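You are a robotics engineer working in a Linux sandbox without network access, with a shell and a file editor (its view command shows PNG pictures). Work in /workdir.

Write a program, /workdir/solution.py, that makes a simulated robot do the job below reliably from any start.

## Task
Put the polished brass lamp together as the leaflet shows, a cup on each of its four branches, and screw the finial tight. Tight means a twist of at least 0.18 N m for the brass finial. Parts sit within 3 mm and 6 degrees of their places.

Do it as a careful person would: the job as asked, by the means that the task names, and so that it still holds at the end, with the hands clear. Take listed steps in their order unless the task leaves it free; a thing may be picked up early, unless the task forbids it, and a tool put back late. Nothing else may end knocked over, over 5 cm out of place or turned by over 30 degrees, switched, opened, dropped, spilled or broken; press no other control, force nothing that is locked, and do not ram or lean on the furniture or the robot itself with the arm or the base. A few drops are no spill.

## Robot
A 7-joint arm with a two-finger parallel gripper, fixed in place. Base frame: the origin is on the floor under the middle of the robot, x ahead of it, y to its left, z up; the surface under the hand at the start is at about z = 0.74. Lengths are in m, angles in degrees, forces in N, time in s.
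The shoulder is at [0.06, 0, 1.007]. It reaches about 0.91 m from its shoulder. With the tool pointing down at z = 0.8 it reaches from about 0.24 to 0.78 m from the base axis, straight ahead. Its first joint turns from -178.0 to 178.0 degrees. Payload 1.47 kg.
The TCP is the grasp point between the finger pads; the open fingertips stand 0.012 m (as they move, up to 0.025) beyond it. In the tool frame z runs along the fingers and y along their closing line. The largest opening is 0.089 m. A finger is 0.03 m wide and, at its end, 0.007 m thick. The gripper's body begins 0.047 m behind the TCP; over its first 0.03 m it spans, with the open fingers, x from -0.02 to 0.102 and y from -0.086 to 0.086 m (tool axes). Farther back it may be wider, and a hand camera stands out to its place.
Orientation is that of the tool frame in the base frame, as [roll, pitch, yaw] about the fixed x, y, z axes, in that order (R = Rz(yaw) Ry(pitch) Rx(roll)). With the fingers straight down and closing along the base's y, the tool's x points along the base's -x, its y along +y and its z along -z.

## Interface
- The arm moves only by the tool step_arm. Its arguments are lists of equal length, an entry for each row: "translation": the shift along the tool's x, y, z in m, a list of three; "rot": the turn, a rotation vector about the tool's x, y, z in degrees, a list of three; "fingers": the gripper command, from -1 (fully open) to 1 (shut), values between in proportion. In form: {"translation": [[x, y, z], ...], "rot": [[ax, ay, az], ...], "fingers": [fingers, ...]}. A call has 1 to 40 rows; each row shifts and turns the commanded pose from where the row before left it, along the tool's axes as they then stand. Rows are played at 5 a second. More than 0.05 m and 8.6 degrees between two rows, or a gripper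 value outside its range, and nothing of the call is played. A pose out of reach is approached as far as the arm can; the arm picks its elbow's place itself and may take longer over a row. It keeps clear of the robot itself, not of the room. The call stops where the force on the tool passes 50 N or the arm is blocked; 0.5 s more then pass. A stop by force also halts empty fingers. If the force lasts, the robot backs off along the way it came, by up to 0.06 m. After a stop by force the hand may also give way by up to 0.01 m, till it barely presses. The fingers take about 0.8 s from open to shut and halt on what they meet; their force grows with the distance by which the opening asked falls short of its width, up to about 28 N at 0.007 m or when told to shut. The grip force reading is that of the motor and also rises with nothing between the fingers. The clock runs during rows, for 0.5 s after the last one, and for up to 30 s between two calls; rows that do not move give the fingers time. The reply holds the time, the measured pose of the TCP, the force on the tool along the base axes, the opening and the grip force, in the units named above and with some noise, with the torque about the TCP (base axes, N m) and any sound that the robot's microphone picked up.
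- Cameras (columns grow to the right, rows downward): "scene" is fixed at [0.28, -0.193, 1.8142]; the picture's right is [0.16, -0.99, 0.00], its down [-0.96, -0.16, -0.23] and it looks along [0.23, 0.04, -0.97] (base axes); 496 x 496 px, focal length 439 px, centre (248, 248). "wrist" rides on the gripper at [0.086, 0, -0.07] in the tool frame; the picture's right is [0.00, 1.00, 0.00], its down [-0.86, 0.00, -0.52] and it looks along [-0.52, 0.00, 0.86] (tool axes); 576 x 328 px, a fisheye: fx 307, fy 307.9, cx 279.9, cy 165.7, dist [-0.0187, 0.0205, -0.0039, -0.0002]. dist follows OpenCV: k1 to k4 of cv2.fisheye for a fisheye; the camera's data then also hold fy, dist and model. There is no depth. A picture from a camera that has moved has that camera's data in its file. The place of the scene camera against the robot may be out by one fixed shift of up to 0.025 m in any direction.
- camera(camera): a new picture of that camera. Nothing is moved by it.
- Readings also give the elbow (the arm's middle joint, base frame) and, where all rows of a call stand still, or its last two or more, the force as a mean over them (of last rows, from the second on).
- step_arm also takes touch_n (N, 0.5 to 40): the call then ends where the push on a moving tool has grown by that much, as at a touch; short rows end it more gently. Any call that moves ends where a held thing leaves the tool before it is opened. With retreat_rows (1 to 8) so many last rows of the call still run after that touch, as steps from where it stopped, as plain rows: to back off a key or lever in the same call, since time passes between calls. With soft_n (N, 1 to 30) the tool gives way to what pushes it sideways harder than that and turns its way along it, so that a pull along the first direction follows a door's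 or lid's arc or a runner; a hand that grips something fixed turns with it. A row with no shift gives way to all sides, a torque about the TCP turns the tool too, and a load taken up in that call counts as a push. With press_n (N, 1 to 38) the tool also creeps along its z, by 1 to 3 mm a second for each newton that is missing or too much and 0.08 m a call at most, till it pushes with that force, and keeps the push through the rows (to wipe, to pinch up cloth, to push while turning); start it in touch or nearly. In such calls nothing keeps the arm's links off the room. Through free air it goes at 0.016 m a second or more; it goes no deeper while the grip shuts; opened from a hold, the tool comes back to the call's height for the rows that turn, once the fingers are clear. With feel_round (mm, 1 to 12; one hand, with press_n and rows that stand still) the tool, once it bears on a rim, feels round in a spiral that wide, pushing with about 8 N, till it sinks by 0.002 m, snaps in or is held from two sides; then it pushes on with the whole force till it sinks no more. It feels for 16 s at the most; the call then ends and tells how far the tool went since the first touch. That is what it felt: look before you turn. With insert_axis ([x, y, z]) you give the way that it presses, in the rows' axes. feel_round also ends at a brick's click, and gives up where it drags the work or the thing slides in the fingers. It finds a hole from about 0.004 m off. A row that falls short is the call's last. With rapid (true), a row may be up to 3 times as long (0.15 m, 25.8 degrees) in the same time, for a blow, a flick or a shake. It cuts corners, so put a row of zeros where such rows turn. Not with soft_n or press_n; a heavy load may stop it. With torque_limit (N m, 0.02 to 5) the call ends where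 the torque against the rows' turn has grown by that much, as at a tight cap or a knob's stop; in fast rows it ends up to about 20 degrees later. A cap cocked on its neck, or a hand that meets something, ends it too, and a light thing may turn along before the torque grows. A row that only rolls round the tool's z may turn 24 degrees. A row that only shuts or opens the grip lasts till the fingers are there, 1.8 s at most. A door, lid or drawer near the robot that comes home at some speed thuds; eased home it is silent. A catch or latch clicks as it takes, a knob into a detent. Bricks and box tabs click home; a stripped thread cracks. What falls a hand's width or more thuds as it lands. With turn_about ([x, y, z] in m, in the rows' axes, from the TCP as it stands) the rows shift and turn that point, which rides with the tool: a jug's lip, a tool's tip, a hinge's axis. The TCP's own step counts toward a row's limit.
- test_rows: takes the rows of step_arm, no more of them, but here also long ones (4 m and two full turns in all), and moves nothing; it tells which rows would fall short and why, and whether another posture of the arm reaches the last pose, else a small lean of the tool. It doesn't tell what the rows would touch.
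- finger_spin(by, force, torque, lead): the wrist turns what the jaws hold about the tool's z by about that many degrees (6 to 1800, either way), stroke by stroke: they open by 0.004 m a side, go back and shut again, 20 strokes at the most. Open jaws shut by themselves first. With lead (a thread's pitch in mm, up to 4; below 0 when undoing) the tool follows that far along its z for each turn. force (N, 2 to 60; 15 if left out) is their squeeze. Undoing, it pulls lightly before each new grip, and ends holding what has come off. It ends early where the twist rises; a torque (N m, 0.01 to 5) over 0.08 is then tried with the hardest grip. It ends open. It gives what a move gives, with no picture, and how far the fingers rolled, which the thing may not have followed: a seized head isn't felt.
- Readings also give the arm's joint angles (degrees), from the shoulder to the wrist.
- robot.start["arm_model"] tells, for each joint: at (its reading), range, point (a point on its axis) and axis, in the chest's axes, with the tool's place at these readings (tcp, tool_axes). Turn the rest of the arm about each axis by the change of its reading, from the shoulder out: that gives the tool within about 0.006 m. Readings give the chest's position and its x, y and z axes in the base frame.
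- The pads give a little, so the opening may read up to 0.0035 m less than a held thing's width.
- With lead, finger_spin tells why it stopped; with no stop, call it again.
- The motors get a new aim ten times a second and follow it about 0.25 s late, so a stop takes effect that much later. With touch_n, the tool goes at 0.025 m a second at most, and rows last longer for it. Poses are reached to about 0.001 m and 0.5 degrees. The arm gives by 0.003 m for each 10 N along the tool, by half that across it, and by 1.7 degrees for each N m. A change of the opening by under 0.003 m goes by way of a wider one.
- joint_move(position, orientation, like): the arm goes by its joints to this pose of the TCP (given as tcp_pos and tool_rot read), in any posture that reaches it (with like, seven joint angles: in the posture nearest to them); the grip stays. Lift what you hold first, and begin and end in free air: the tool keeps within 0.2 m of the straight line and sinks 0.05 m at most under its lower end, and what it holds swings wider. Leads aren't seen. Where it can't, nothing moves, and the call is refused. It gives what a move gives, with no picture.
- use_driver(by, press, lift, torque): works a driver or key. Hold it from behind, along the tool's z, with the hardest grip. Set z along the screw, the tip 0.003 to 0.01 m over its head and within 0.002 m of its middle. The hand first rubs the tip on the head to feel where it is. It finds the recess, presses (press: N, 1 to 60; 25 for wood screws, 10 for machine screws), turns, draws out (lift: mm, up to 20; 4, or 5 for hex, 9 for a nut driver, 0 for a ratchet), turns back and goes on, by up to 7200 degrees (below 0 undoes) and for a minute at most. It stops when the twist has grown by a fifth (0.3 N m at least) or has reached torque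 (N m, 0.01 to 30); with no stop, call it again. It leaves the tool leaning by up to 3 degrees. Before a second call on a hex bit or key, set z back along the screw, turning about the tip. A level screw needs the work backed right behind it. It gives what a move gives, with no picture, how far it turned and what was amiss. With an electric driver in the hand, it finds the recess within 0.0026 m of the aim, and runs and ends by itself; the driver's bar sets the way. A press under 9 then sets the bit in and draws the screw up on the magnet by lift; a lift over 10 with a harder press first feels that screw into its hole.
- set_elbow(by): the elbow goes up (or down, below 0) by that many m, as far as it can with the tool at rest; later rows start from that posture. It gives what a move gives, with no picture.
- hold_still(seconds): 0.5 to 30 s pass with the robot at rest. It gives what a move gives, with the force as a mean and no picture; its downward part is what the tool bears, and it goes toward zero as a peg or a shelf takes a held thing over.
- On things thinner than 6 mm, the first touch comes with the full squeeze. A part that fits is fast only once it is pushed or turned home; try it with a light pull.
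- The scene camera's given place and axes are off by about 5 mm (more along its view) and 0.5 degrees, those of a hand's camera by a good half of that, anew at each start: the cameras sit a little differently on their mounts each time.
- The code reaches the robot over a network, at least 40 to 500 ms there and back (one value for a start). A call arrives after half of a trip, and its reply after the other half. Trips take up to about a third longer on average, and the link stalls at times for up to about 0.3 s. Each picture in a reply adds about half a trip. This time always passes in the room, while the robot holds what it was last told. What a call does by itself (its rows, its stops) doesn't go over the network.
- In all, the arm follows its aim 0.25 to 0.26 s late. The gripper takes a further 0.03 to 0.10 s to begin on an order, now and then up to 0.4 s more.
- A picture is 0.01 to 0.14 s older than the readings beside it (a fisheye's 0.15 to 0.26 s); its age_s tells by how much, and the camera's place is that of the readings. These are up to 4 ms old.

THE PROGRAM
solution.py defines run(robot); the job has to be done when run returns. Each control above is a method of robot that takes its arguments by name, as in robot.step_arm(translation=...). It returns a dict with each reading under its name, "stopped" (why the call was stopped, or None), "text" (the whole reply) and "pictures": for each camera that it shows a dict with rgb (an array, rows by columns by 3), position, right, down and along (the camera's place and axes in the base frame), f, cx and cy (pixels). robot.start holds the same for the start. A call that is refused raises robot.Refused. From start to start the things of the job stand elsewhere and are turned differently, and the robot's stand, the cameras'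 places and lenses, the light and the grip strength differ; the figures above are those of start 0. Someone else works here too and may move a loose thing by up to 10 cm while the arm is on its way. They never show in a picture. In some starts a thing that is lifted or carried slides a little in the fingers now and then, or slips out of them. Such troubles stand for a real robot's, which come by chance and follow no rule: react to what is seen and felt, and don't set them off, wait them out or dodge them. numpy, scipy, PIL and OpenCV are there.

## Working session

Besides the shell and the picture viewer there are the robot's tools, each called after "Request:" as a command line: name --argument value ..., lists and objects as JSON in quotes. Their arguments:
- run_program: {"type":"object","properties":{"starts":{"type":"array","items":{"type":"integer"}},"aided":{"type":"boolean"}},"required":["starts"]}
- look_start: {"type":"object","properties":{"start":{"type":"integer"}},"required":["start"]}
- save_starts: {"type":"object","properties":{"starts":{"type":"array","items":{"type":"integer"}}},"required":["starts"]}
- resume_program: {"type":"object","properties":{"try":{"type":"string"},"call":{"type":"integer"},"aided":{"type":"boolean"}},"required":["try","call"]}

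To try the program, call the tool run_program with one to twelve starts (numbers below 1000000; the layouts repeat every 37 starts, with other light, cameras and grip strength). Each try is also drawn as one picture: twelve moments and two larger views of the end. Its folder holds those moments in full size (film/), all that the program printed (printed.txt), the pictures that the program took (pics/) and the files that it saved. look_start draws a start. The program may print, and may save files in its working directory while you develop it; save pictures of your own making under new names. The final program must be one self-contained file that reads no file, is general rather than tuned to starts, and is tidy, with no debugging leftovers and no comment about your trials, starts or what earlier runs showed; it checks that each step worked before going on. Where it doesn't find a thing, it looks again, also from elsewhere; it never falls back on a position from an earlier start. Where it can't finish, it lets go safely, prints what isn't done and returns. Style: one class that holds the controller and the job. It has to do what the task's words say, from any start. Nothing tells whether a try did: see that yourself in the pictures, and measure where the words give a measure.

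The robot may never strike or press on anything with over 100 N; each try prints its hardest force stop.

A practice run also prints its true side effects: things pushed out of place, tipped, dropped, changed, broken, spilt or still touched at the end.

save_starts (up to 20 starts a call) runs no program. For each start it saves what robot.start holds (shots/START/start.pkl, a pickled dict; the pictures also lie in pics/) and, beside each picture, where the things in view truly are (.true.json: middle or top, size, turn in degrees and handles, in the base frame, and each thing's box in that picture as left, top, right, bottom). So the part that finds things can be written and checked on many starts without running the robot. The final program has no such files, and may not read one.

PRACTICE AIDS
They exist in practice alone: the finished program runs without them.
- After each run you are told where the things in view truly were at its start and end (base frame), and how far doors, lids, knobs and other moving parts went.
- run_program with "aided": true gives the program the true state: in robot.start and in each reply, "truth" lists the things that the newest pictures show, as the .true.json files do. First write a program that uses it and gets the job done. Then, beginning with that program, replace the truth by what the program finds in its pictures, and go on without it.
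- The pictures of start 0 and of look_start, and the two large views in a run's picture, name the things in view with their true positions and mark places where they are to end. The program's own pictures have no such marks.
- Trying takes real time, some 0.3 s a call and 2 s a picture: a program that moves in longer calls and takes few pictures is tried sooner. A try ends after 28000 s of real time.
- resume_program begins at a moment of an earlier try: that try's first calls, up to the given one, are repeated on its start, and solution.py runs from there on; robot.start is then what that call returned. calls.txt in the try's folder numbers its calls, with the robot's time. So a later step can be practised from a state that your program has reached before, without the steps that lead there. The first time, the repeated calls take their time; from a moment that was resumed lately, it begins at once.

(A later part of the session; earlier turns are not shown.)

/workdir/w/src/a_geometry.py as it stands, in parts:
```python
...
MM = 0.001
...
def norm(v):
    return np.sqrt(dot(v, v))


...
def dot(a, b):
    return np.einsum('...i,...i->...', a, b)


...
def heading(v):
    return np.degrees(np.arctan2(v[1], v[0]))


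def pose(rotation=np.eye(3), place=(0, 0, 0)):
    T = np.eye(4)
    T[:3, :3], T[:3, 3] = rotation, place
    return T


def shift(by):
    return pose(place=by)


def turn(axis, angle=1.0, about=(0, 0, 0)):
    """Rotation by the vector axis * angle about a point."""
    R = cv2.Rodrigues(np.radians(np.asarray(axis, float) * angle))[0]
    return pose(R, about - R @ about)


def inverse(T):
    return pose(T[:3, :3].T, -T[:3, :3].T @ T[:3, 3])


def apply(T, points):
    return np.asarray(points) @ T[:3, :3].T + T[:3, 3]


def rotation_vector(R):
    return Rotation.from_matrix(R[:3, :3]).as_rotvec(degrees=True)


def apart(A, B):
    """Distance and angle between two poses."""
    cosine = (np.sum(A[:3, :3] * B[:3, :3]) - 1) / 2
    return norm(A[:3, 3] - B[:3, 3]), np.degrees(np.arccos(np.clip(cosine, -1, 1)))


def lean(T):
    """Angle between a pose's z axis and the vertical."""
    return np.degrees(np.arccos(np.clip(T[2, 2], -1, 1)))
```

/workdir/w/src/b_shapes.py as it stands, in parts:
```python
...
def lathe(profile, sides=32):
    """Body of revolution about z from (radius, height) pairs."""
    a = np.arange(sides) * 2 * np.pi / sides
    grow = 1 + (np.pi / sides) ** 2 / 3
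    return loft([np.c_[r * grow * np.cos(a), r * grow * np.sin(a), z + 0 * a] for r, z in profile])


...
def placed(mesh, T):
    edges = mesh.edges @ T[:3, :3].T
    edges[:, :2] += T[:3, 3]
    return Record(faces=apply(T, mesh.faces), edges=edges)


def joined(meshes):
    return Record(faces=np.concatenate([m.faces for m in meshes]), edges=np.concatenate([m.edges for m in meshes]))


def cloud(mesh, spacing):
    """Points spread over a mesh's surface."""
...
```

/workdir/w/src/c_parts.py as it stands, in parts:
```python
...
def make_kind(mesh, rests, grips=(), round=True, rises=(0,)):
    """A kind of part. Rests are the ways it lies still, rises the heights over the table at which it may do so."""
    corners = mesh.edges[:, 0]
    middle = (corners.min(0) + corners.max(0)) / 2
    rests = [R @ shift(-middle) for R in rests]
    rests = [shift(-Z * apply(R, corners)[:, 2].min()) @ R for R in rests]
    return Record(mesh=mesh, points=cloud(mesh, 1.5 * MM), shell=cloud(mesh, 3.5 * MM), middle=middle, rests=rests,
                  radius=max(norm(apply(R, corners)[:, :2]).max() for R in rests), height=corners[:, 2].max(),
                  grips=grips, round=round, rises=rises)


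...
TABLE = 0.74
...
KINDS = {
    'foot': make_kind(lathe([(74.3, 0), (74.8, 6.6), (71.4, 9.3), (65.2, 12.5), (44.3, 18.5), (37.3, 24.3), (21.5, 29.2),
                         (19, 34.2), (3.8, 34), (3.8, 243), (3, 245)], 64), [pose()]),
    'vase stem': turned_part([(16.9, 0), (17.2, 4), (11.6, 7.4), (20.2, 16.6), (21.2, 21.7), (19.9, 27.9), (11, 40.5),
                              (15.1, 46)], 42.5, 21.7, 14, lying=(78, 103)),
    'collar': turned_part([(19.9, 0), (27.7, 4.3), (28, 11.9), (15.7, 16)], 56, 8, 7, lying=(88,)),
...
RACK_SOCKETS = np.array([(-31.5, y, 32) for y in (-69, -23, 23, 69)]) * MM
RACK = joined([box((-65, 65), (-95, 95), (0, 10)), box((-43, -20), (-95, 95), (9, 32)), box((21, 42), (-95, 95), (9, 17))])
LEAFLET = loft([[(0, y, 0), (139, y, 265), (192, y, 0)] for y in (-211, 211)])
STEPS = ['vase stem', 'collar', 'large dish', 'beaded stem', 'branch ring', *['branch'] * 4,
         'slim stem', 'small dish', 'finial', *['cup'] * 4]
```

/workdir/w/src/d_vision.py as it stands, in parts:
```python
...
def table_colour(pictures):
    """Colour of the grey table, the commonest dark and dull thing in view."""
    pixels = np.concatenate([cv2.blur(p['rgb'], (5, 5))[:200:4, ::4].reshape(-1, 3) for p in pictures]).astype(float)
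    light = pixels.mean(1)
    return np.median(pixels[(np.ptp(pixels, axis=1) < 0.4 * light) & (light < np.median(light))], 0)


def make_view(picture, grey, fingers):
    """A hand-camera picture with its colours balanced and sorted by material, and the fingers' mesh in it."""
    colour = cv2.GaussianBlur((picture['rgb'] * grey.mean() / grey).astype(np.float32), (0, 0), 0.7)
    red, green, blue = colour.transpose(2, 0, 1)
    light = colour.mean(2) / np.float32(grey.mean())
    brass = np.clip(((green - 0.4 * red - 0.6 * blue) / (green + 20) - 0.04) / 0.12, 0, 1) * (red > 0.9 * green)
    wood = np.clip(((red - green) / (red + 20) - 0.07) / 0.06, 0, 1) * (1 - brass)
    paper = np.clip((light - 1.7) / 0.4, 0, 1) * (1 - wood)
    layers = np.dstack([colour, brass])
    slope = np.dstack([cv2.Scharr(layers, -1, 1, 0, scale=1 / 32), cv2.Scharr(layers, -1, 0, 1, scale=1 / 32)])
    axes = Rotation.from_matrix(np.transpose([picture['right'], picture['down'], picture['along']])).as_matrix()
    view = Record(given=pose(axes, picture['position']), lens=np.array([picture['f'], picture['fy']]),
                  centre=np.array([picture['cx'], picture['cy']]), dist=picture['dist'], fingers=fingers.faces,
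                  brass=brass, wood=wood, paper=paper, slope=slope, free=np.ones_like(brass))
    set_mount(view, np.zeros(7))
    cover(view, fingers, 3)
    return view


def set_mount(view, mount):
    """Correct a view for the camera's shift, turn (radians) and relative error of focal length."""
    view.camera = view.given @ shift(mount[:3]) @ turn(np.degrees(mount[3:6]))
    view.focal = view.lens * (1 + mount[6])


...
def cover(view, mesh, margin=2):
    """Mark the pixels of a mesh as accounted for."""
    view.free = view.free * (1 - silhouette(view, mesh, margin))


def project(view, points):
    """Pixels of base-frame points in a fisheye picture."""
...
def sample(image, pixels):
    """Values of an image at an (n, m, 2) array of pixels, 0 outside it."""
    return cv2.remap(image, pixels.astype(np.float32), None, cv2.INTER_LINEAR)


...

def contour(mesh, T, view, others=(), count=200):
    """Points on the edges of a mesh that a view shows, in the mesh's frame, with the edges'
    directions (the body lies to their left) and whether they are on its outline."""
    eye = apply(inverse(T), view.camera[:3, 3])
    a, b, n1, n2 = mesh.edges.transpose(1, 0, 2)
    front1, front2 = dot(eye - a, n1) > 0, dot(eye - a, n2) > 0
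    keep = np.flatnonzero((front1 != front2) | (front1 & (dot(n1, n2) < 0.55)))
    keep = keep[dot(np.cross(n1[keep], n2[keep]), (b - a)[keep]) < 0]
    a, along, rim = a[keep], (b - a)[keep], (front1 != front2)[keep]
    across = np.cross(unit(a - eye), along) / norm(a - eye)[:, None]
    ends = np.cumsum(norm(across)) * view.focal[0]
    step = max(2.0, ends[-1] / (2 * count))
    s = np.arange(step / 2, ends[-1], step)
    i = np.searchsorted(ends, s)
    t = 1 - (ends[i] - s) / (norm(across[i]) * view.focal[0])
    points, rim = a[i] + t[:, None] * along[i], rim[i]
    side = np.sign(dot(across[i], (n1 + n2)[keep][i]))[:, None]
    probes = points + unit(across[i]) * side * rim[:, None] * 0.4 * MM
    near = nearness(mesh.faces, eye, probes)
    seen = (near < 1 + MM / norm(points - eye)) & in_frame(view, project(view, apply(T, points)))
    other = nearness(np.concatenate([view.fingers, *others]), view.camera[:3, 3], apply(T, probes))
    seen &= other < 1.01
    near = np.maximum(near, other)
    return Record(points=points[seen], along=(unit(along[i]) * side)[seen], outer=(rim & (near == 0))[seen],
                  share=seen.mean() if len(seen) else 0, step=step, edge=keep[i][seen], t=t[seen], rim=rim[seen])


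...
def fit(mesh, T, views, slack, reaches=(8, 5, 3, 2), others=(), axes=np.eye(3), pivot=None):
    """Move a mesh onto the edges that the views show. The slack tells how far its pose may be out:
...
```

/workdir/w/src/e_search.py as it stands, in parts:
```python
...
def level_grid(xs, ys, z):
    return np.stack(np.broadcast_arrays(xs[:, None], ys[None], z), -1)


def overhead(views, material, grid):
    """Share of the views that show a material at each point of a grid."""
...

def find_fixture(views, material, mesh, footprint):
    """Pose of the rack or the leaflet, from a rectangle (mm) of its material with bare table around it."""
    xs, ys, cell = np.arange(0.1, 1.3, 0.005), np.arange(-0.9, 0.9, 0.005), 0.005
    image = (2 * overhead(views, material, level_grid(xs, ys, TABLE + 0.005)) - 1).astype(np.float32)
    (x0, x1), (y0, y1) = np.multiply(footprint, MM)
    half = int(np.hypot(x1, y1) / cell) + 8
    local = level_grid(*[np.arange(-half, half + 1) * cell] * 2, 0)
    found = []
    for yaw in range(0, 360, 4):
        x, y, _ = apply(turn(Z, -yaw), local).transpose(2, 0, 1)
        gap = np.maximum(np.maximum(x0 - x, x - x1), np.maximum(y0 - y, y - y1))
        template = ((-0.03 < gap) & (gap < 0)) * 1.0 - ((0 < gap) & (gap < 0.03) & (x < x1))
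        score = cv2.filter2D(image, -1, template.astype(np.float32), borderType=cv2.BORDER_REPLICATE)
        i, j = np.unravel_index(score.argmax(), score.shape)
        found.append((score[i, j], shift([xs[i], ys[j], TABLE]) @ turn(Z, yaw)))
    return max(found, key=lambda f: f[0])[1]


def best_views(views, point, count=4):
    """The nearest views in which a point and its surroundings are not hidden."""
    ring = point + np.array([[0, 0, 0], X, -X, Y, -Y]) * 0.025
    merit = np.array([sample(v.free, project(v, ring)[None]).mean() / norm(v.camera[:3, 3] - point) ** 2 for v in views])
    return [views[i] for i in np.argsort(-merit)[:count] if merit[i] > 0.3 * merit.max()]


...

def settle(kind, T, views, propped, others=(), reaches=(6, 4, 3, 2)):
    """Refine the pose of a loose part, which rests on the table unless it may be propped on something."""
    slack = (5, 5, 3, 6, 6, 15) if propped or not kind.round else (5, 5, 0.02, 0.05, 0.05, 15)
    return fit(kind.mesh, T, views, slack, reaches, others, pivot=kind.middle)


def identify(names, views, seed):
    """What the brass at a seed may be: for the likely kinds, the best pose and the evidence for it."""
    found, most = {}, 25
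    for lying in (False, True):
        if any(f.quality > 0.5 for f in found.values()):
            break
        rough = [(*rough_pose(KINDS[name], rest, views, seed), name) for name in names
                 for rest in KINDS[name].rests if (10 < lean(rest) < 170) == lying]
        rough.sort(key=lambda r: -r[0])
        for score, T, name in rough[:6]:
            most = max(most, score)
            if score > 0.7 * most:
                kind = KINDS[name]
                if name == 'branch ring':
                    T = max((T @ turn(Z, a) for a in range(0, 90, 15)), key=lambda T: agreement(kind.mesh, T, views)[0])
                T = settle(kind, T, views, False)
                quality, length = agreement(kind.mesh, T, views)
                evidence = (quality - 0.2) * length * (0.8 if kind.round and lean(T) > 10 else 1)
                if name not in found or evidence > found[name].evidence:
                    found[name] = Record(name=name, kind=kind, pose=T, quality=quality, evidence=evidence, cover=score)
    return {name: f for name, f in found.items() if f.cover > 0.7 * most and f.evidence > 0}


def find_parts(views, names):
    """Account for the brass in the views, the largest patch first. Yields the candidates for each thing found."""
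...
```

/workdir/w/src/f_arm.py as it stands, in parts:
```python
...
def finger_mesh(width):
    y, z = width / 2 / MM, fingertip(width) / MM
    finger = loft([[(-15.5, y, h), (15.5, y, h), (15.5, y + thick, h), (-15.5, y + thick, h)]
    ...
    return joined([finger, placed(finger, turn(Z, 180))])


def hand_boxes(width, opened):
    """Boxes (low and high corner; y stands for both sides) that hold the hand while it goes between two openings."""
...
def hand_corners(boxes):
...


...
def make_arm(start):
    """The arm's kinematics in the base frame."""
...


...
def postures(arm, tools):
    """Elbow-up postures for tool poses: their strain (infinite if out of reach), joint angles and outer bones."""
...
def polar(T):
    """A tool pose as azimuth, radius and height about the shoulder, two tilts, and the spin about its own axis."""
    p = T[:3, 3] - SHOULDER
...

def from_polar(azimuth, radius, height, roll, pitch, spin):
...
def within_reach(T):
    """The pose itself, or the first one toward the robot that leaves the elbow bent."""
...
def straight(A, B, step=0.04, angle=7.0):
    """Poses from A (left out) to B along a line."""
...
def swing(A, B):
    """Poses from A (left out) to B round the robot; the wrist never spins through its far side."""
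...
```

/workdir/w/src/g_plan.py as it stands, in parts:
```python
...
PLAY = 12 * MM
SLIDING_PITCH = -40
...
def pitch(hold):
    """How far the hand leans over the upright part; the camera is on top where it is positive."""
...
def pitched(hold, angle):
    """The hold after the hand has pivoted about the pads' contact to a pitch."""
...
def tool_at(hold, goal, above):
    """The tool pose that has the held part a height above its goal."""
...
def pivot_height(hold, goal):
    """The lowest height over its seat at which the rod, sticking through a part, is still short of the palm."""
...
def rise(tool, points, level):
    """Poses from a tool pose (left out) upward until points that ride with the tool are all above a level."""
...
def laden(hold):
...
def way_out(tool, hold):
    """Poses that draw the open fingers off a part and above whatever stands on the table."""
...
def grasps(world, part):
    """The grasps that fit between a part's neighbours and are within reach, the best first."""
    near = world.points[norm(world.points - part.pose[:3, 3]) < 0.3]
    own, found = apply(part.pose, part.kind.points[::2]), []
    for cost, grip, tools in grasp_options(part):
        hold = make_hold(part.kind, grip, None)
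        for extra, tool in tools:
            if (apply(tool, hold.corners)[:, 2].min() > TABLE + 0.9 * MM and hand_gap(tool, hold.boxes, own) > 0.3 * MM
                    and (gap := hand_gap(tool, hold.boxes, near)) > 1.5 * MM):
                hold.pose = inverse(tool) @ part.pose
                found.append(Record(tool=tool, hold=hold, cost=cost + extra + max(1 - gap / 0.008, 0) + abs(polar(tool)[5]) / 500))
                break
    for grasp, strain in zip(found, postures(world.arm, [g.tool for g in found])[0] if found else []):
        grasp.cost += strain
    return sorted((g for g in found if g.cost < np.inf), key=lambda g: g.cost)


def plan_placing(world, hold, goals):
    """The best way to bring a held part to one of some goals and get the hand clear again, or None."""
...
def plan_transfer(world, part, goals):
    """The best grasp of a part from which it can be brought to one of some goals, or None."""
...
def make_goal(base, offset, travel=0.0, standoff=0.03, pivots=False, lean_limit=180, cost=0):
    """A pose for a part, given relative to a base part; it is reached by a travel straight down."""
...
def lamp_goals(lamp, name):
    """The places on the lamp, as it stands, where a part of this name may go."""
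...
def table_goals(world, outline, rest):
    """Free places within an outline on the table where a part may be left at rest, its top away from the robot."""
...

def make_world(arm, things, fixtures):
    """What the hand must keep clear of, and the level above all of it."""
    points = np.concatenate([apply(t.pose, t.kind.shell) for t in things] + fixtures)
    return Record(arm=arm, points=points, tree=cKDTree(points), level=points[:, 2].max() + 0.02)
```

```bash
cd /workdir; python - <<'E'
s=open('w/src/e_search.py').read()
a=s.index("def best_views")
s=s[:a]+'''def find_leaflet(views):
    return placed(LEAFLET, find_fixture(views, 'paper', ((0, 100), (-211, 211))))


def find_rack(views):
    """The rack, turned so that its sockets fall on dark spots."""
    T = find_fixture(views, 'wood', ((-65, 65), (-95, 95)))
    close = best_views(views, T[:3, 3])
    poses = [fit(RACK, T @ turn(Z, a), close, (10, 10, 0.01, 0.01, 0.01, 4), (8, 5, 3)) for a in (0, 180)]
    return placed(RACK, min(poses, key=lambda T: sum(
        sample(cv2.erode(v.light, np.ones((3, 3))), project(v, apply(T, RACK_SOCKETS))[None]).sum() for v in close)))


def large_discs(views, count=3):
    """Middles of the widest patches of brass on the table."""
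    grid = level_grid(np.arange(0.1, 1, 0.004), np.arange(-0.8, 0.8, 0.004), TABLE + 0.008)
    radius = norm(level_grid(*[np.arange(-22, 23) * 0.004] * 2, 0))
    score = cv2.filter2D(overhead(views, 'brass', grid), -1, (radius < 0.075) - 0.5 * (radius < 0.088))
    for _ in range(count):
        middle = grid[np.unravel_index(score.argmax(), score.shape)]
        score[norm(grid - middle) < 0.1] = -np.inf
        yield np.array([*middle[:2], TABLE])


'''+s[a:]
s=s.replace("def find_fixture(views, material, mesh, footprint):","def find_fixture(views, material, footprint):")
s=s.replace("if not kind.round else (5, 5, 0.02","XX")
a=s.index("def settle("); b=s.index("def identify")
s=s[:a]+'''def settle(kind, T, views, others=(), propped=False, reaches=(6, 4, 3, 2)):
    """Refine the pose of a loose part. A round one rests on the table unless it may be propped on something."""
    spin = 0.05 if kind is not KINDS['branch ring'] and kind.round and abs(T[2, 2]) > 0.99 else 10
    slack = (5, 5, 3, 6, 6, spin) if propped or not kind.round else (5, 5, 0.02, 0.05, 0.05, spin)
    return fit(kind.mesh, T, views, slack, reaches, others, pivot=kind.middle)


'''+s[b:]
s=s.replace("settle(kind, T, views, False)","settle(kind, T, views)")
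s=s.rstrip()+'''


def name_parts(things, wanted):
    """Give the wanted names to the things that fit them best. The others are kept as nameless obstacles."""
    parts = [max(found.values(), key=lambda f: f.evidence) for found in things]
    merit = np.array([[found[name].evidence / best.evidence + found[name].quality if name in found else -1 for name in wanted]
                      for found, best in zip(things, parts)]).reshape(len(things), len(wanted))
    names = {i: wanted[j] for i, j in zip(*linear_sum_assignment(-merit)) if merit[i, j] > 0.6}
    return [things[i][names[i]] if i in names else Record(name=None, kind=part.kind, pose=part.pose)
            for i, part in enumerate(parts)]


'''
open('w/src/e_search.py','w').write(s)
s=open('w/src/d_vision.py').read()
s=s.replace("brass=brass, wood=wood","light=light, brass=brass, wood=wood").replace("count=200","count=250")
s=s.replace(", step=step, edge=keep[i][seen], t=t[seen], rim=rim[seen])",", step=step, edge=keep[i][seen], t=t[seen])")
open('w/src/d_vision.py','w').write(s)
s=open('w/src/a_geometry.py').read()
s=s.rstrip()+'''


def without(things, gone):
    return [thing for thing in things if all(thing is not g for g in gone)]


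'''
open('w/src/a_geometry.py','w').write(s)
s=open('w/src/g_plan.py').read()
s=s.replace('''def make_world(arm, things, fixtures):
    """What the hand must keep clear of, and the level above all of it."""''','''def make_world(arm, things, fixtures, failed=()):
    """What the hand must keep clear of, the level above all of it, and grasps that have not worked."""''').replace("level=points[:, 2].max() + 0.02)","level=points[:, 2].max() + 0.02, failed=failed)")
s=s.replace("        grasp.cost += strain\n","        grasp.cost += strain + sum(2 for T in world.failed if np.less(apart(T, grasp.tool), (0.03, 25)).all())\n")
open('w/src/g_plan.py','w').write(s)
E
cat > w/src/h_job.py <<'E'
# ---------------------------------------------------------------- the job

class LampJob:
    """The robot's controller and the job. A step that did not work raises RuntimeError."""

    def __init__(self, robot):
        self.robot = robot
        self.arm = make_arm(robot.start)
        self.fingers = -1.0
        self.grey = None
        self.mount = np.zeros(7)
        self.lamp, self.loose, self.fixtures, self.failed = [], [], [], []
        self.outline = None
        self.held = None
        self.read(robot.start)

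    # ------------------------------------------------------------ moving

    def read(self, reply):
        self.tool = pose(Rotation.from_euler('xyz', reply['tool_rot'], degrees=True).as_matrix(), reply['tcp_pos'])
        self.width, self.force, self.joints = reply['grip_width'], np.array(reply['contact_force']), reply['joint angles']
        return reply

    def play(self, steps, **options):
        """Play rows given as poses relative to the tool. Tells why they were stopped."""
        reply = self.robot.step_arm(translation=[s[:3, 3].tolist() for s in steps], rot=[rotation_vector(s).tolist() for s in steps],
                                    fingers=[self.fingers] * len(steps), **options)
        return self.read(reply)['stopped'] or ''

    def move(self, poses, **options):
        """Take the tool through poses. False if a touch (touch_n) ended the move early."""
        end = poses[-1]
        while poses:
            path = [self.tool]
            for T in poses:
                path += straight(path[-1], T, 0.048, 8.4)
            played, poses = path[:41], path[41:]
            stop = self.play([inverse(a) @ b for a, b in zip(played, played[1:])], **options)
            if 'as much as was asked' in stop:
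                return False
            if 'left the tool' in stop and self.holding():
                poses = path[1 + np.argmin([np.dot(apart(self.tool, T), (200, 1)) for T in played[:-1]]):]
            elif stop:
                raise RuntimeError(stop)
        if np.greater(apart(self.tool, end), (0.02, 5)).any():
            raise RuntimeError('the arm fell short of its aim')
        return True

    def trim(self, aim):
        """Take out what is left of the arm's error at a pose."""
        for _ in range(3):
            if np.less(apart(self.tool, aim), (0.3 * MM, 0.3)).all():
                break
            self.move([aim])

    def grip(self, width):
        self.fingers = float(np.clip(1 - 2 * width / OPEN, -1, 1))
        self.play([pose()])

    def holding(self):
        return self.held is not None and self.width > 2 * MM

    def world(self, skip=None):
        return make_world(self.arm, without(self.lamp + self.loose, [skip]), self.fixtures, self.failed)

    def climb(self):
        """Rise to the level at which the hand and its load are above everything."""
        points = laden(self.held.hold) if self.held else hand_corners(hand_boxes(0, self.width))
        self.move(rise(self.tool, points, self.world().level))
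        if abs(self.joints[2]) > 20:
            self.read(self.robot.set_elbow(by=0.2))

    def travel(self, way_in):
        self.climb()
        self.move(swing(self.tool, way_in[0]) + way_in[1:])

    # ------------------------------------------------------------ seeing

    def picture(self):
        time.sleep(0.3)
        return self.robot.camera(camera='wrist')['pictures']['wrist'], placed(finger_mesh(self.width), self.tool)

    def view(self, picture, fingers):
        view = make_view(picture, self.grey, fingers)
        set_mount(view, self.mount)
        return view

    def look(self):
        return self.view(*self.picture())

    def tour(self, stations):
        """Views from a row of poses high over the table."""
        self.fingers, shots = -1.0, []
        for station in stations:
            self.move(swing(self.tool, within_reach(station)))
            shots.append(self.picture())
        if self.grey is None:
            self.grey = table_colour([picture for picture, _ in shots])
        return [self.view(*shot) for shot in shots]

    def table_views(self, azimuths):
        """Views of the near part of the table on the way out and of the far part on the way back."""
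        azimuths = sorted(azimuths, reverse=bool(polar(self.tool)[0] > np.mean(azimuths)))
        return self.tour([from_polar(a, 0.46, 0.083, 0, 0, 0) for a in azimuths]
                         + [from_polar(a, 0.52, 0.07, 0, -38, 0) for a in azimuths[::-1]])

    def lamp_views(self):
        """Views from all round the top of the lamp."""
        azimuth, radius = polar(self.lamp[0].pose)[:2]
        height = self.world().level + 0.02 - SHOULDER[2]
        spins = sorted((-135, -45, 45, 135), reverse=bool(polar(self.tool)[5] > 0))
        return self.tour([from_polar(azimuth, radius, height, 0, 0, spin) for spin in spins])

    def bodies(self, skip):
        """Faces of the lamp's parts and of the held one, which may hide others."""
        parts = without(self.lamp + ([self.held] if self.held else []), skip)
        return [apply(part.pose, part.kind.mesh.faces) for part in parts]

    def track(self, parts, views, slack, reaches=(9, 5, 3, 2)):
        """Refit some parts of the lamp as one body. Tells how well and with how much edge the views bear them out."""
        mesh, others = joined([placed(part.kind.mesh, part.pose) for part in parts]), self.bodies(parts)
        T = fit(mesh, pose(), views, slack, reaches, others, pivot=parts[0].pose[:3, 3])
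        for part in parts:
            part.pose = T @ part.pose
        return agreement(mesh, T, views, others)

    def track_crown(self, views):
        """Refit the ring, which may turn on the rod, with what it carries."""
        crown = [part for part in self.lamp if part.name in ('branch ring', 'branch', 'cup')]
        slack = (0.7, 0.7, 0.01, 0.01, 0.01, 5)
        if crown and self.track(crown, views, slack)[0] < 0.35:
            mesh, others = joined([placed(part.kind.mesh, part.pose) for part in crown]), self.bodies(crown)
            T = max((turn(Z, a, crown[0].pose[:3, 3]) for a in range(0, 360, 3)),
                    key=lambda T: agreement(mesh, T, views[:3], others)[0])
            for part in crown:
                part.pose = T @ part.pose
            self.track(crown, views, slack)

    def find_lamp(self, views):
        """Refit the lamp where it was or where a wide disc of brass is seen, whichever fits best."""
        results, poses = [], [part.pose for part in self.lamp]
        for place in (poses[0][:3, 3], *large_discs(views)):
            for part, T in zip(self.lamp, poses):
                part.pose = shift(place - poses[0][:3, 3]) @ T
            close = best_views(views, place + 0.05 * Z)
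            quality = self.track(self.lamp, close, (10, 10, 0.01, 0.01, 0.01, 0.01), (12, 8, 5, 3, 2))[0]
            results.append((quality, [part.pose for part in self.lamp]))
        quality, poses = max(results, key=lambda r: r[0])
        for part, T in zip(self.lamp, poses):
            part.pose = T
        if quality < 0.25:
            raise RuntimeError('the lamp is not to be seen')

    def calibrate(self, views):
        """Find how the camera sits on its mount, from views of the bare foot and its rod."""
        for reach in (12, 8, 5, 3, 2, 2):
            self.mount = calibrate(self.mount, [(self.lamp[0], views)], reach)
        for view in views:
            set_mount(view, self.mount)

    def survey(self, wide=False):
        """Find the lamp, the rack, the leaflet and every loose part."""
        views = self.table_views(range(-65, 105, 21) if wide else range(-52, 79, 26))
        leaflet = find_leaflet(views)
        for view in views:
            cover(view, leaflet, 4)
        self.fixtures = [cloud(leaflet, 0.012), cloud(ROBOT_BASE, 0.02)]
        self.lamp = self.lamp or [Record(name='foot', kind=KINDS['foot'], pose=shift(Z * TABLE))]
        self.find_lamp(views)
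        if not self.mount.any():
            self.calibrate(views + self.lamp_views())
        elif len(self.lamp) > 1:
            self.inspect()
        self.fixtures.append(cloud(find_rack(views), 4 * MM))
        for view in views:
            cover(view, joined([placed(part.kind.mesh, part.pose) for part in self.lamp]), 3)
        wanted = self.missing()
        self.loose = name_parts(list(find_parts(views, sorted(set(wanted)))), wanted)
        if self.outline is None and len(self.loose) > 3:
            self.outline = ConvexHull([part.pose[:2, 3] for part in self.loose]).equations

    def sight(self, part, reaches):
        """Refit a loose part in a new picture."""
        view, others = self.look(), self.bodies([])
        part.pose = settle(part.kind, part.pose, [view], others, lean(part.pose) > 1, reaches)
        if agreement(part.kind.mesh, part.pose, [view], others)[0] < 0.3:
            raise RuntimeError(f'the {part.name} is not where it was seen')

    def find_in_hand(self, view):
        """Refit the held part, which may have slid or turned between the pads."""
        part, hold = self.held, self.held.hold
        mesh, others, T = part.kind.mesh, self.bodies([part]), self.tool @ hold.pose
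        slack = (2, 0.5, 3, 1.5, 4, 1.5) if part.kind.round else (1.5, 0.5, 2, 3, 3, 3)
        best = (-1, T)
        for angle, drop in itertools.product((0, -12, 12), (0, 5 * MM, 10 * MM)):
            guess = shift(-Z * drop) @ turn(self.tool[:3, 1], angle, apply(T, hold.grip.contact)) @ T
            guess = fit(mesh, guess, [view], slack, (9, 5, 3, 2), others, self.tool[:3, :3], hold.grip.contact)
            best = max(best, (agreement(mesh, guess, [view], others)[0], guess), key=lambda b: b[0])
            if best[0] > 0.5:
                break
        if best[0] < 0.25 or abs(self.width - hold.grip.width) > 6 * MM:
            raise RuntimeError(f'the {part.name} is not in the fingers as it was')
        part.pose, hold.pose = best[1], inverse(self.tool) @ best[1]

    def sight_work(self, goal):
        """Refit the held part and the place that it is to go to, in one picture."""
        view = self.look()
        self.find_in_hand(view)
        if goal.travel:
            quality, length = self.track(self.lamp, [view], (3, 3, 0.01, 0.01, 0.01, 0.01))
            if quality < 0.22 and length > 200:
                raise RuntimeError('the lamp is not where it was seen')
            if goal.base is not self.lamp[0]:
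                self.track_crown([view])
            if goal.base.name == 'branch':
                self.track([goal.base], [view], (0.3, 0.3, 0.3, 0.5, 0.7, 1.5), (4, 3, 2))

    def seated(self, part, views):
        """Whether the views show a part of the lamp in its place."""
        quality, _ = self.track([part], views, (0.7, 0.7, 3, 2, 2, 0.05 if part.kind.round and part.name != 'branch ring' else 3))
        aim = part.goal.base.pose @ part.goal.offset
        distance, angle = apart(aim, part.pose)
        return quality > 0.28 and distance < 2.8 * MM and (lean(inverse(aim) @ part.pose) if part.kind.round else angle) < 5

    def inspect(self):
        """Look the lamp over, and strike off the parts that are not in their places."""
        views = self.lamp_views()
        self.track(self.lamp, views, (3, 3, 0.01, 0.01, 0.01, 0.01))
        self.track_crown(views)
        doubtful = [part for part in self.lamp[1:] if part.name in ('branch', 'cup') or part is self.lamp[-1]]
        gone = [part for part in doubtful if not self.seated(part, views)]
        self.lamp = without(self.lamp, gone + [part for part in self.lamp[1:] if any(part.goal.base is g for g in gone)])
        return not gone

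    # ------------------------------------------------------------ handling

    def pick(self, part, grasp):
        """Take a part by a planned grasp and lift it."""
        hold = grasp.hold
        self.fingers = float(1 - 2 * (hold.grip.width + PLAY) / OPEN)
        self.travel(grasp.way_in)
        self.sight(part, (12, 8, 5, 3, 2))
        self.failed.append(grasp.tool)
        aim = part.pose @ inverse(hold.pose)
        if np.greater(apart(aim, grasp.tool), (0.008, 12)).any():
            raise RuntimeError(f'the {part.name} has moved')
        short = aim @ shift(-Z * 3 * MM)
        if not self.move(way_out(aim, hold)[-2::-1] + [short], touch_n=5):
            raise RuntimeError(f'the hand met something on its way to the {part.name}')
        self.sight(part, (6, 4, 3, 2))
        aim = part.pose @ inverse(hold.pose)
        self.trim(aim @ shift(-Z * 2 * MM))
        self.move([aim], touch_n=5)
        self.grip(0)
        in_tool = inverse(self.tool) @ part.pose
        hold.pose = shift(-Y * apply(in_tool, hold.grip.contact)) @ in_tool
        if abs(self.width - hold.grip.width) > 4.5 * MM:
            raise RuntimeError(f'the fingers did not close on the {part.name}')
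        self.held, self.loose = part, without(self.loose, [part])
        part.hold, part.goal, part.origin = hold, None, part.pose
        self.move(straight(self.tool, shift(Z * 0.024) @ self.tool, 0.01))
        self.climb()
        self.find_in_hand(self.look())
        self.failed.pop()

    def height_over(self, goal):
        """How far the held part is above its goal."""
        return self.tool[2, 3] - tool_at(self.held.hold, goal, 0)[2, 3]

    def engage(self, goal):
        """Bring the held part's hole or peg onto its mate, feeling for it where it does not go straight in."""
        hold = self.held.hold
        for _ in range(3):
            self.sight_work(goal)
            self.move(straight(self.tool, tool_at(hold, goal, goal.travel + 4 * MM), 0.015))
            self.sight_work(goal)
            self.trim(tool_at(hold, goal, goal.travel + 4 * MM))
            self.move(straight(self.tool, shift(-Z * 11 * MM) @ self.tool, 3 * MM), touch_n=3)
            if self.height_over(goal) > goal.travel - 4 * MM:
                self.play([pose()] * 3, press_n=4, feel_round=3, insert_axis=(-self.tool[2, :3]).tolist())
            if self.height_over(goal) < goal.travel - 4 * MM:
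                return
            self.move([tool_at(hold, goal, goal.travel + 0.015)])
        raise RuntimeError(f'the {self.held.name} does not go on')

    def lower(self, goal, height, touch):
        """Slide the held part down to a height over its goal, giving way to side forces, or until it bears."""
        line, stalls = self.tool[:2, 3], 0
        while (above := self.height_over(goal)) > height + 0.7 * MM and stalls < 2:
            side = self.force[:2]
            if norm(side) > 1.5:
                line = self.tool[:2, 3] + np.clip(side * 0.2 * MM, -MM, MM)
            aim = tool_at(self.held.hold, goal, max(height, above - 0.03) if above > 0.012 else height)
            aim[:2, 3] = line
            if above > 0.012:
                aim[2, 3] = max(aim[2, 3], self.tool[2, 3] - above + 0.008)
            free = self.move(straight(self.tool, aim, 0.01 if above > 0.012 else 2.5 * MM), touch_n=touch)
            if not free and self.height_over(goal) < 3 * MM:
                break
            stalls += self.height_over(goal) > above - MM

    def pivot(self, goal):
        """Swing the hand about the pads while the rod holds the part upright, so that the rod passes the palm."""
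        hold = self.held.hold
        contact, axis = apply(self.tool @ hold.pose, hold.grip.contact), self.tool[:3, 1]
        angle = SLIDING_PITCH - pitch(hold)
        beyond = angle + np.sign(angle) * (0.5 + np.degrees(1.8 * MM / hold.kind.height))
        angles = [*np.linspace(0, beyond, int(abs(beyond) / 4) + 2)[1:], angle]
        self.move([turn(axis, a, contact) @ self.tool for a in angles])
        self.held.hold = pitched(hold, SLIDING_PITCH)
        self.held.hold.pose = inverse(self.tool) @ shift((contact - apply(goal.base.pose, hold.grip.contact)) * Z) @ goal.base.pose
        self.held.hold.pose[:3, :3] = pitched(hold, SLIDING_PITCH).pose[:3, :3]
        self.find_in_hand(self.look())

    def tighten(self):
        """Screw the finial down until it takes the twist."""
        for _ in range(4):
            reply = self.read(self.robot.finger_spin(by=1800, force=20, torque=0.3, lead=1.25))
            print(reply['text'][:400])
            if 'twist' in reply['text']:
                return
        raise RuntimeError('the finial does not get tight')

    def let_go(self):
        """Open the fingers and draw the hand back."""
        part, self.held = self.held, None
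        part.pose = self.tool @ part.hold.pose
        self.grip(part.hold.grip.width + PLAY)
        self.move(straight(self.tool, self.tool @ shift(-Z * 0.04), 0.02))
        return part

    def place(self, placing):
        """Bring the held part to the goal of a planned placing and leave it there."""
        part, goal = self.held, placing.goal
        self.travel(placing.way_in)
        if not goal.travel:
            self.sight_work(goal)
            self.trim(tool_at(part.hold, goal, 0.012))
            self.lower(goal, -0.01, 2 + part.kind.weight)
            self.loose.append(self.let_go())
            return
        part.goal = goal
        self.engage(goal)
        try:
            if placing.last is not part.hold:
                self.lower(goal, max(pivot_height(part.hold, goal), 0), 12)
                self.pivot(goal)
            self.lower(goal, -5 * MM, 4 + part.kind.weight)
            if part.name == 'finial':
                self.tighten()
        finally:
            self.lamp.append(self.let_go())
        part.pose[:3, 3] = (goal.base.pose @ goal.offset)[:3, 3]
        if not self.seated(part, [self.look()]):
            raise RuntimeError(f'the {part.name} is not seen in its place')

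    def put_down(self):
        """Leave the held part on the table, upright if the hand allows it."""
        part, world = self.held, self.world()
        for goals in [table_goals(world, self.outline, rest) for rest in part.kind.rests]:
            if placing := plan_placing(world, part.hold, goals):
                return self.place(placing)
        goal = make_goal(Record(pose=part.origin), pose())
        self.place(Record(goal=goal, way_in=rise(tool_at(part.hold, goal, 0.03), laden(part.hold), world.level)[::-1]))

    # ------------------------------------------------------------ the steps

    def missing(self):
        names = list(STEPS)
        for part in self.lamp[1:]:
            names.remove(part.name)
        return names

    def mount_part(self, name):
        """Put a part of this name on the lamp, or else bring one to where that can be done."""
        parts = sorted((p for p in self.loose if p.name == name), key=lambda p: (lean(p.pose) < 45, norm(p.pose[:2, 3])))
        if not parts:
            raise RuntimeError(f'no {name} is to be seen')
        for part in parts:
            world = self.world(skip=part)
            rests = [rest for rest in part.kind.rests if lean(rest) < lean(part.pose) + 25]
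            for rest in (None, *rests):
                goals = lamp_goals(self.lamp, name) if rest is None else table_goals(world, self.outline, rest)
                if grasp := plan_transfer(world, part, goals):
                    self.pick(part, grasp)
                    placing = plan_placing(world, part.hold, goals)
                    return self.place(placing) if placing else self.put_down()
        raise RuntimeError(f'there is no way to take the {name}')

    def clear_hand(self):
        """Get the hand empty and above everything."""
        if self.holding():
            self.climb()
            self.put_down()
        elif self.held:
            part, self.held = self.held, None
            if part.goal:
                part.pose = part.goal.base.pose @ part.goal.offset
                self.lamp.append(part)
        if self.tool[2, 3] < 1.04:
            if self.fingers > 0.99:
                self.grip(self.width + PLAY)
            self.move(straight(self.tool, self.tool @ shift(-Z * 0.03), 0.02))
        self.climb()

    def run(self):
        self.move(straight(self.tool, within_reach(shift(Z * max(1.13 - self.tool[2, 3], 0)) @ self.tool)))
        azimuth = float(np.clip(polar(self.tool)[0], -52, 78))
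        home = from_polar(azimuth, 0.46, 0.123, 0, 0, 0)
        self.read(self.robot.joint_move(position=home[:3, 3].tolist(), orientation=[180, 0, azimuth],
                                        like=postures(self.arm, [home])[1][0].tolist()))
        troubles, known = 0, False
        for _ in range(60):
            try:
                if not known:
                    if self.lamp:
                        self.clear_hand()
                    self.survey(wide=troubles % 2 == 0 and troubles > 0)
                    known = True
                elif missing := self.missing():
                    self.mount_part(missing[0])
                    troubles *= len(self.missing()) == len(missing)
                else:
                    self.climb()
                    if known := self.inspect():
                        break
            except (RuntimeError, self.robot.Refused) as trouble:
                print('Trouble:', trouble)
                troubles, known = troubles + 1, False
                if troubles > 5:
                    break
        self.clear_hand()
        print('Not done: ' + ', '.join(self.missing()) if self.missing() else 'The lamp is assembled.')


def run(robot):
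    LampJob(robot).run()
E
python - <<'E'
import re
s=open('/workdir/w/src/c_parts.py').read()
s=s.replace("height=corners[:, 2].max(),\n                  grips=grips,","height=corners[:, 2].max(),\n                  weight=8.3e4 * np.linalg.det(mesh.faces).sum() / 6, grips=grips,")
s=s.replace("STEPS = [","ROBOT_BASE = placed(lathe([(65, 0), (65, 330)]), shift([0.06, 0, TABLE]))\nSTEPS = [")
open('/workdir/w/src/c_parts.py','w').write(s)
E
cat > w/debug.py <<'E'


# ---- development hooks
import os, pickle
np.set_printoptions(precision=4, suppress=True, linewidth=200)
LOG = []
def _t(job): return f'{job.t:6.1f}'
def _pp(T): return f'{(T[:3,3]*1e3).round(1)} ln{lean(T):.1f} hd{heading(T[:,0]):.0f}'
_read = LampJob.read
def read(self, reply):
    self.t = reply['t']; self.last = reply
    if reply.get('heard'): print('      heard', reply['heard'], reply['t'])
    return _read(self, reply)
LampJob.read = read
_play = LampJob.play
def play(self, steps, **o):
    s = _play(self, steps, **o)
    if o or s or norm(self.force[:2]) > 2.5: print('     ', _t(self), 'play', len(steps), {k: v for k, v in o.items() if k != 'insert_axis'}, (self.tool[:3, 3] * 1e3).round(1), 'F', self.force, 'T', self.last['wrist_torque'], 'w', self.width, s[11:48])
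    return s
LampJob.play = play
_picture = LampJob.picture
def picture(self):
    time.sleep(0.3)
    r = self.robot.camera(camera='wrist'); self.truth = r.get('truth'); self.npic = getattr(self, 'npic', -1) + 1
    self.note = dict(n=self.npic, t=self.t, tool=self.tool, width=self.width, pic=r['pictures']['wrist'], truth=self.truth, marks=[]); LOG.append(self.note)
    return r['pictures']['wrist'], placed(finger_mesh(self.width), self.tool)
LampJob.picture = picture
def _truth(self, part):
    if not getattr(self, 'truth', None): return ''
    c = apply(part.pose, part.kind.middle); t = min(self.truth, key=lambda t: norm(t['centre'] - c) + (part.name.split()[-1] not in t['name']))
    return f"| true {t['name']} d{((c - t['centre']) * 1e3).round(1)} tilt {t['tilt']}"
_agreement = agreement
def agreement(*a, **k):
    global LASTQ
    LASTQ = _agreement(*a, **k); ALLQ.append(round(LASTQ[0], 2)); return LASTQ
ALLQ = []
def hook(name, say):
    f = getattr(LampJob, name)
    def g(self, *a, **k):
        del ALLQ[:]; before = [p.pose for p in self.lamp]; r = 'EXC'; c0 = time.process_time()
        try:
            r = f(self, *a, **k); return r
        finally:
            try:
                if hasattr(self, 'note'): self.note['marks'].append((name, [(p.name, p.pose) for p in self.lamp + self.loose + ([self.held] if self.held else [])]))
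                print('  ', _t(self), f'#{getattr(self, "npic", -1)}', name, say(self, r, *a), 'EXC' if isinstance(r, str) else '')
            except Exception as e: print('hook', name, repr(e))
    setattr(LampJob, name, g)
hook('sight', lambda s, r, p, *a: f'{p.name} {_pp(p.pose)} q{ALLQ} {_truth(s, p)}')
hook('find_in_hand', lambda s, r, *a: f'{(apply(s.held.hold.pose, s.held.hold.grip.contact)*1e3).round(1)} pitch {pitch(s.held.hold):.1f} roll {np.degrees(s.held.hold.pose[1,2]):.1f} w{s.width} q{ALLQ} {_truth(s, s.held)}')
hook('track', lambda s, r, parts, *a: f'{parts[0].name}+{len(parts)-1} {_pp(parts[0].pose)} q{r[0]:.2f} len{r[1]:.0f} {_truth(s, parts[0])}')
hook('seated', lambda s, r, p, *a: f'{p.name} {r} off {((p.pose-p.goal.base.pose@p.goal.offset)[:3,3]*1e3).round(1)}')
hook('calibrate', lambda s, r, *a: f'{s.mount[:3]*1e3} {np.degrees(s.mount[3:6])} {s.mount[6]:.4f} foot {_pp(s.lamp[0].pose)}')
hook('survey', lambda s, r, *a: '; '.join(f"{p.name} {apply(p.pose,p.kind.middle).round(3)} {lean(p.pose):.0f} q{getattr(p,'quality',0):.2f}" for p in s.loose))
hook('engage', lambda s, r, g: f'depth {(g.travel - s.height_over(g))*1e3:.1f}')
hook('lower', lambda s, r, g, *a: f'above {s.height_over(g)*1e3:.1f} F {s.force}')
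hook('climb', lambda s, r: f'{np.round(s.joints)}')
_pick = LampJob.pick
def pick(self, part, grasp):
    print('==', _t(self), 'PICK', part.name, _pp(part.pose), f'grip {grasp.hold.grip.width*1e3:.0f} pitch {pitch(grasp.hold):.0f} cost {grasp.cost:.2f}', polar(grasp.tool).round(2))
    return _pick(self, part, grasp)
LampJob.pick = pick
_place = LampJob.place
def place(self, pl):
    print('  ', _t(self), 'PLACE', 'lamp' if pl.goal.travel else 'table', _pp(pl.goal.base.pose @ pl.goal.offset), 'pivot' if getattr(pl, 'last', self.held.hold) is not self.held.hold else '', f'cost {getattr(pl, "cost", -1):.2f}', polar(pl.way_in[-1]).round(2))
    return _place(self, pl)
LampJob.place = place
def run(robot):
    job = LampJob(robot)
    try: job.run()
    finally:
        pickle.dump(dict(log=LOG, mount=job.mount, grey=job.grey), open('log.pkl', 'wb'))
        print('time', job.t, 'cpu', round(time.process_time()), '\n' + '.\n' * 30)
E
cat > w/build.sh <<'E'
#!/bin/bash
cd /workdir; cat w/src/[a-h]_*.py > solution.py; [ "$1" = final ] || cat w/debug.py >> solution.py; python -c "import ast;ast.parse(open('solution.py').read())" && wc -l solution.py
E
chmod +x w/build.sh; w/build.sh; cat /tmp/f1 /tmp/f2 | sort -n | grep -E "FAIL|\[" | sed -E 's/(vase stem|collar|large dish|beaded stem|slim stem|branch ring|small dish|cup|branch) r[0-9.]+ g[0-9]+ t[0-9\/]+ c[01]\.[0-9];//g'; wc -l /tmp/f1 /tmp/f2; python -c "
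exec(open('w/dev.py').read()); print({k:round(v.weight,2) for k,v in KINDS.items()})"
```

```text
1413 solution.py
2 22s  branch r0.64 g21 t10/86 c2.3;    FAIL cup
3 25s  branch r0.42 g12 t28/68 c3.4;   FAIL cup
4 29s   [branch r0.82 4->4 g21 t20 c1.4] FAIL small dish 
7 24s  branch r0.86 g21 t35/55 c3.2; [branch r0.80 4->4 g7 t20 c0.8] 
11 21s  [branch r0.79 4->4 g7 t20 c1.1]  
14 25s  FAIL branch  
   8 /tmp/f1
   9 /tmp/f2
  17 total
{'foot': np.float64(26.94), 'vase stem': np.float64(3.32), 'collar': np.float64(2.61), 'large dish': np.float64(5.32), 'beaded stem': np.float64(1.87), 'branch ring': np.float64(3.92), 'branch': np.float64(0.86), 'slim stem': np.float64(0.67), 'small dish': np.float64(2.06), 'finial': np.float64(2.23), 'cup': np.float64(0.96)}
```

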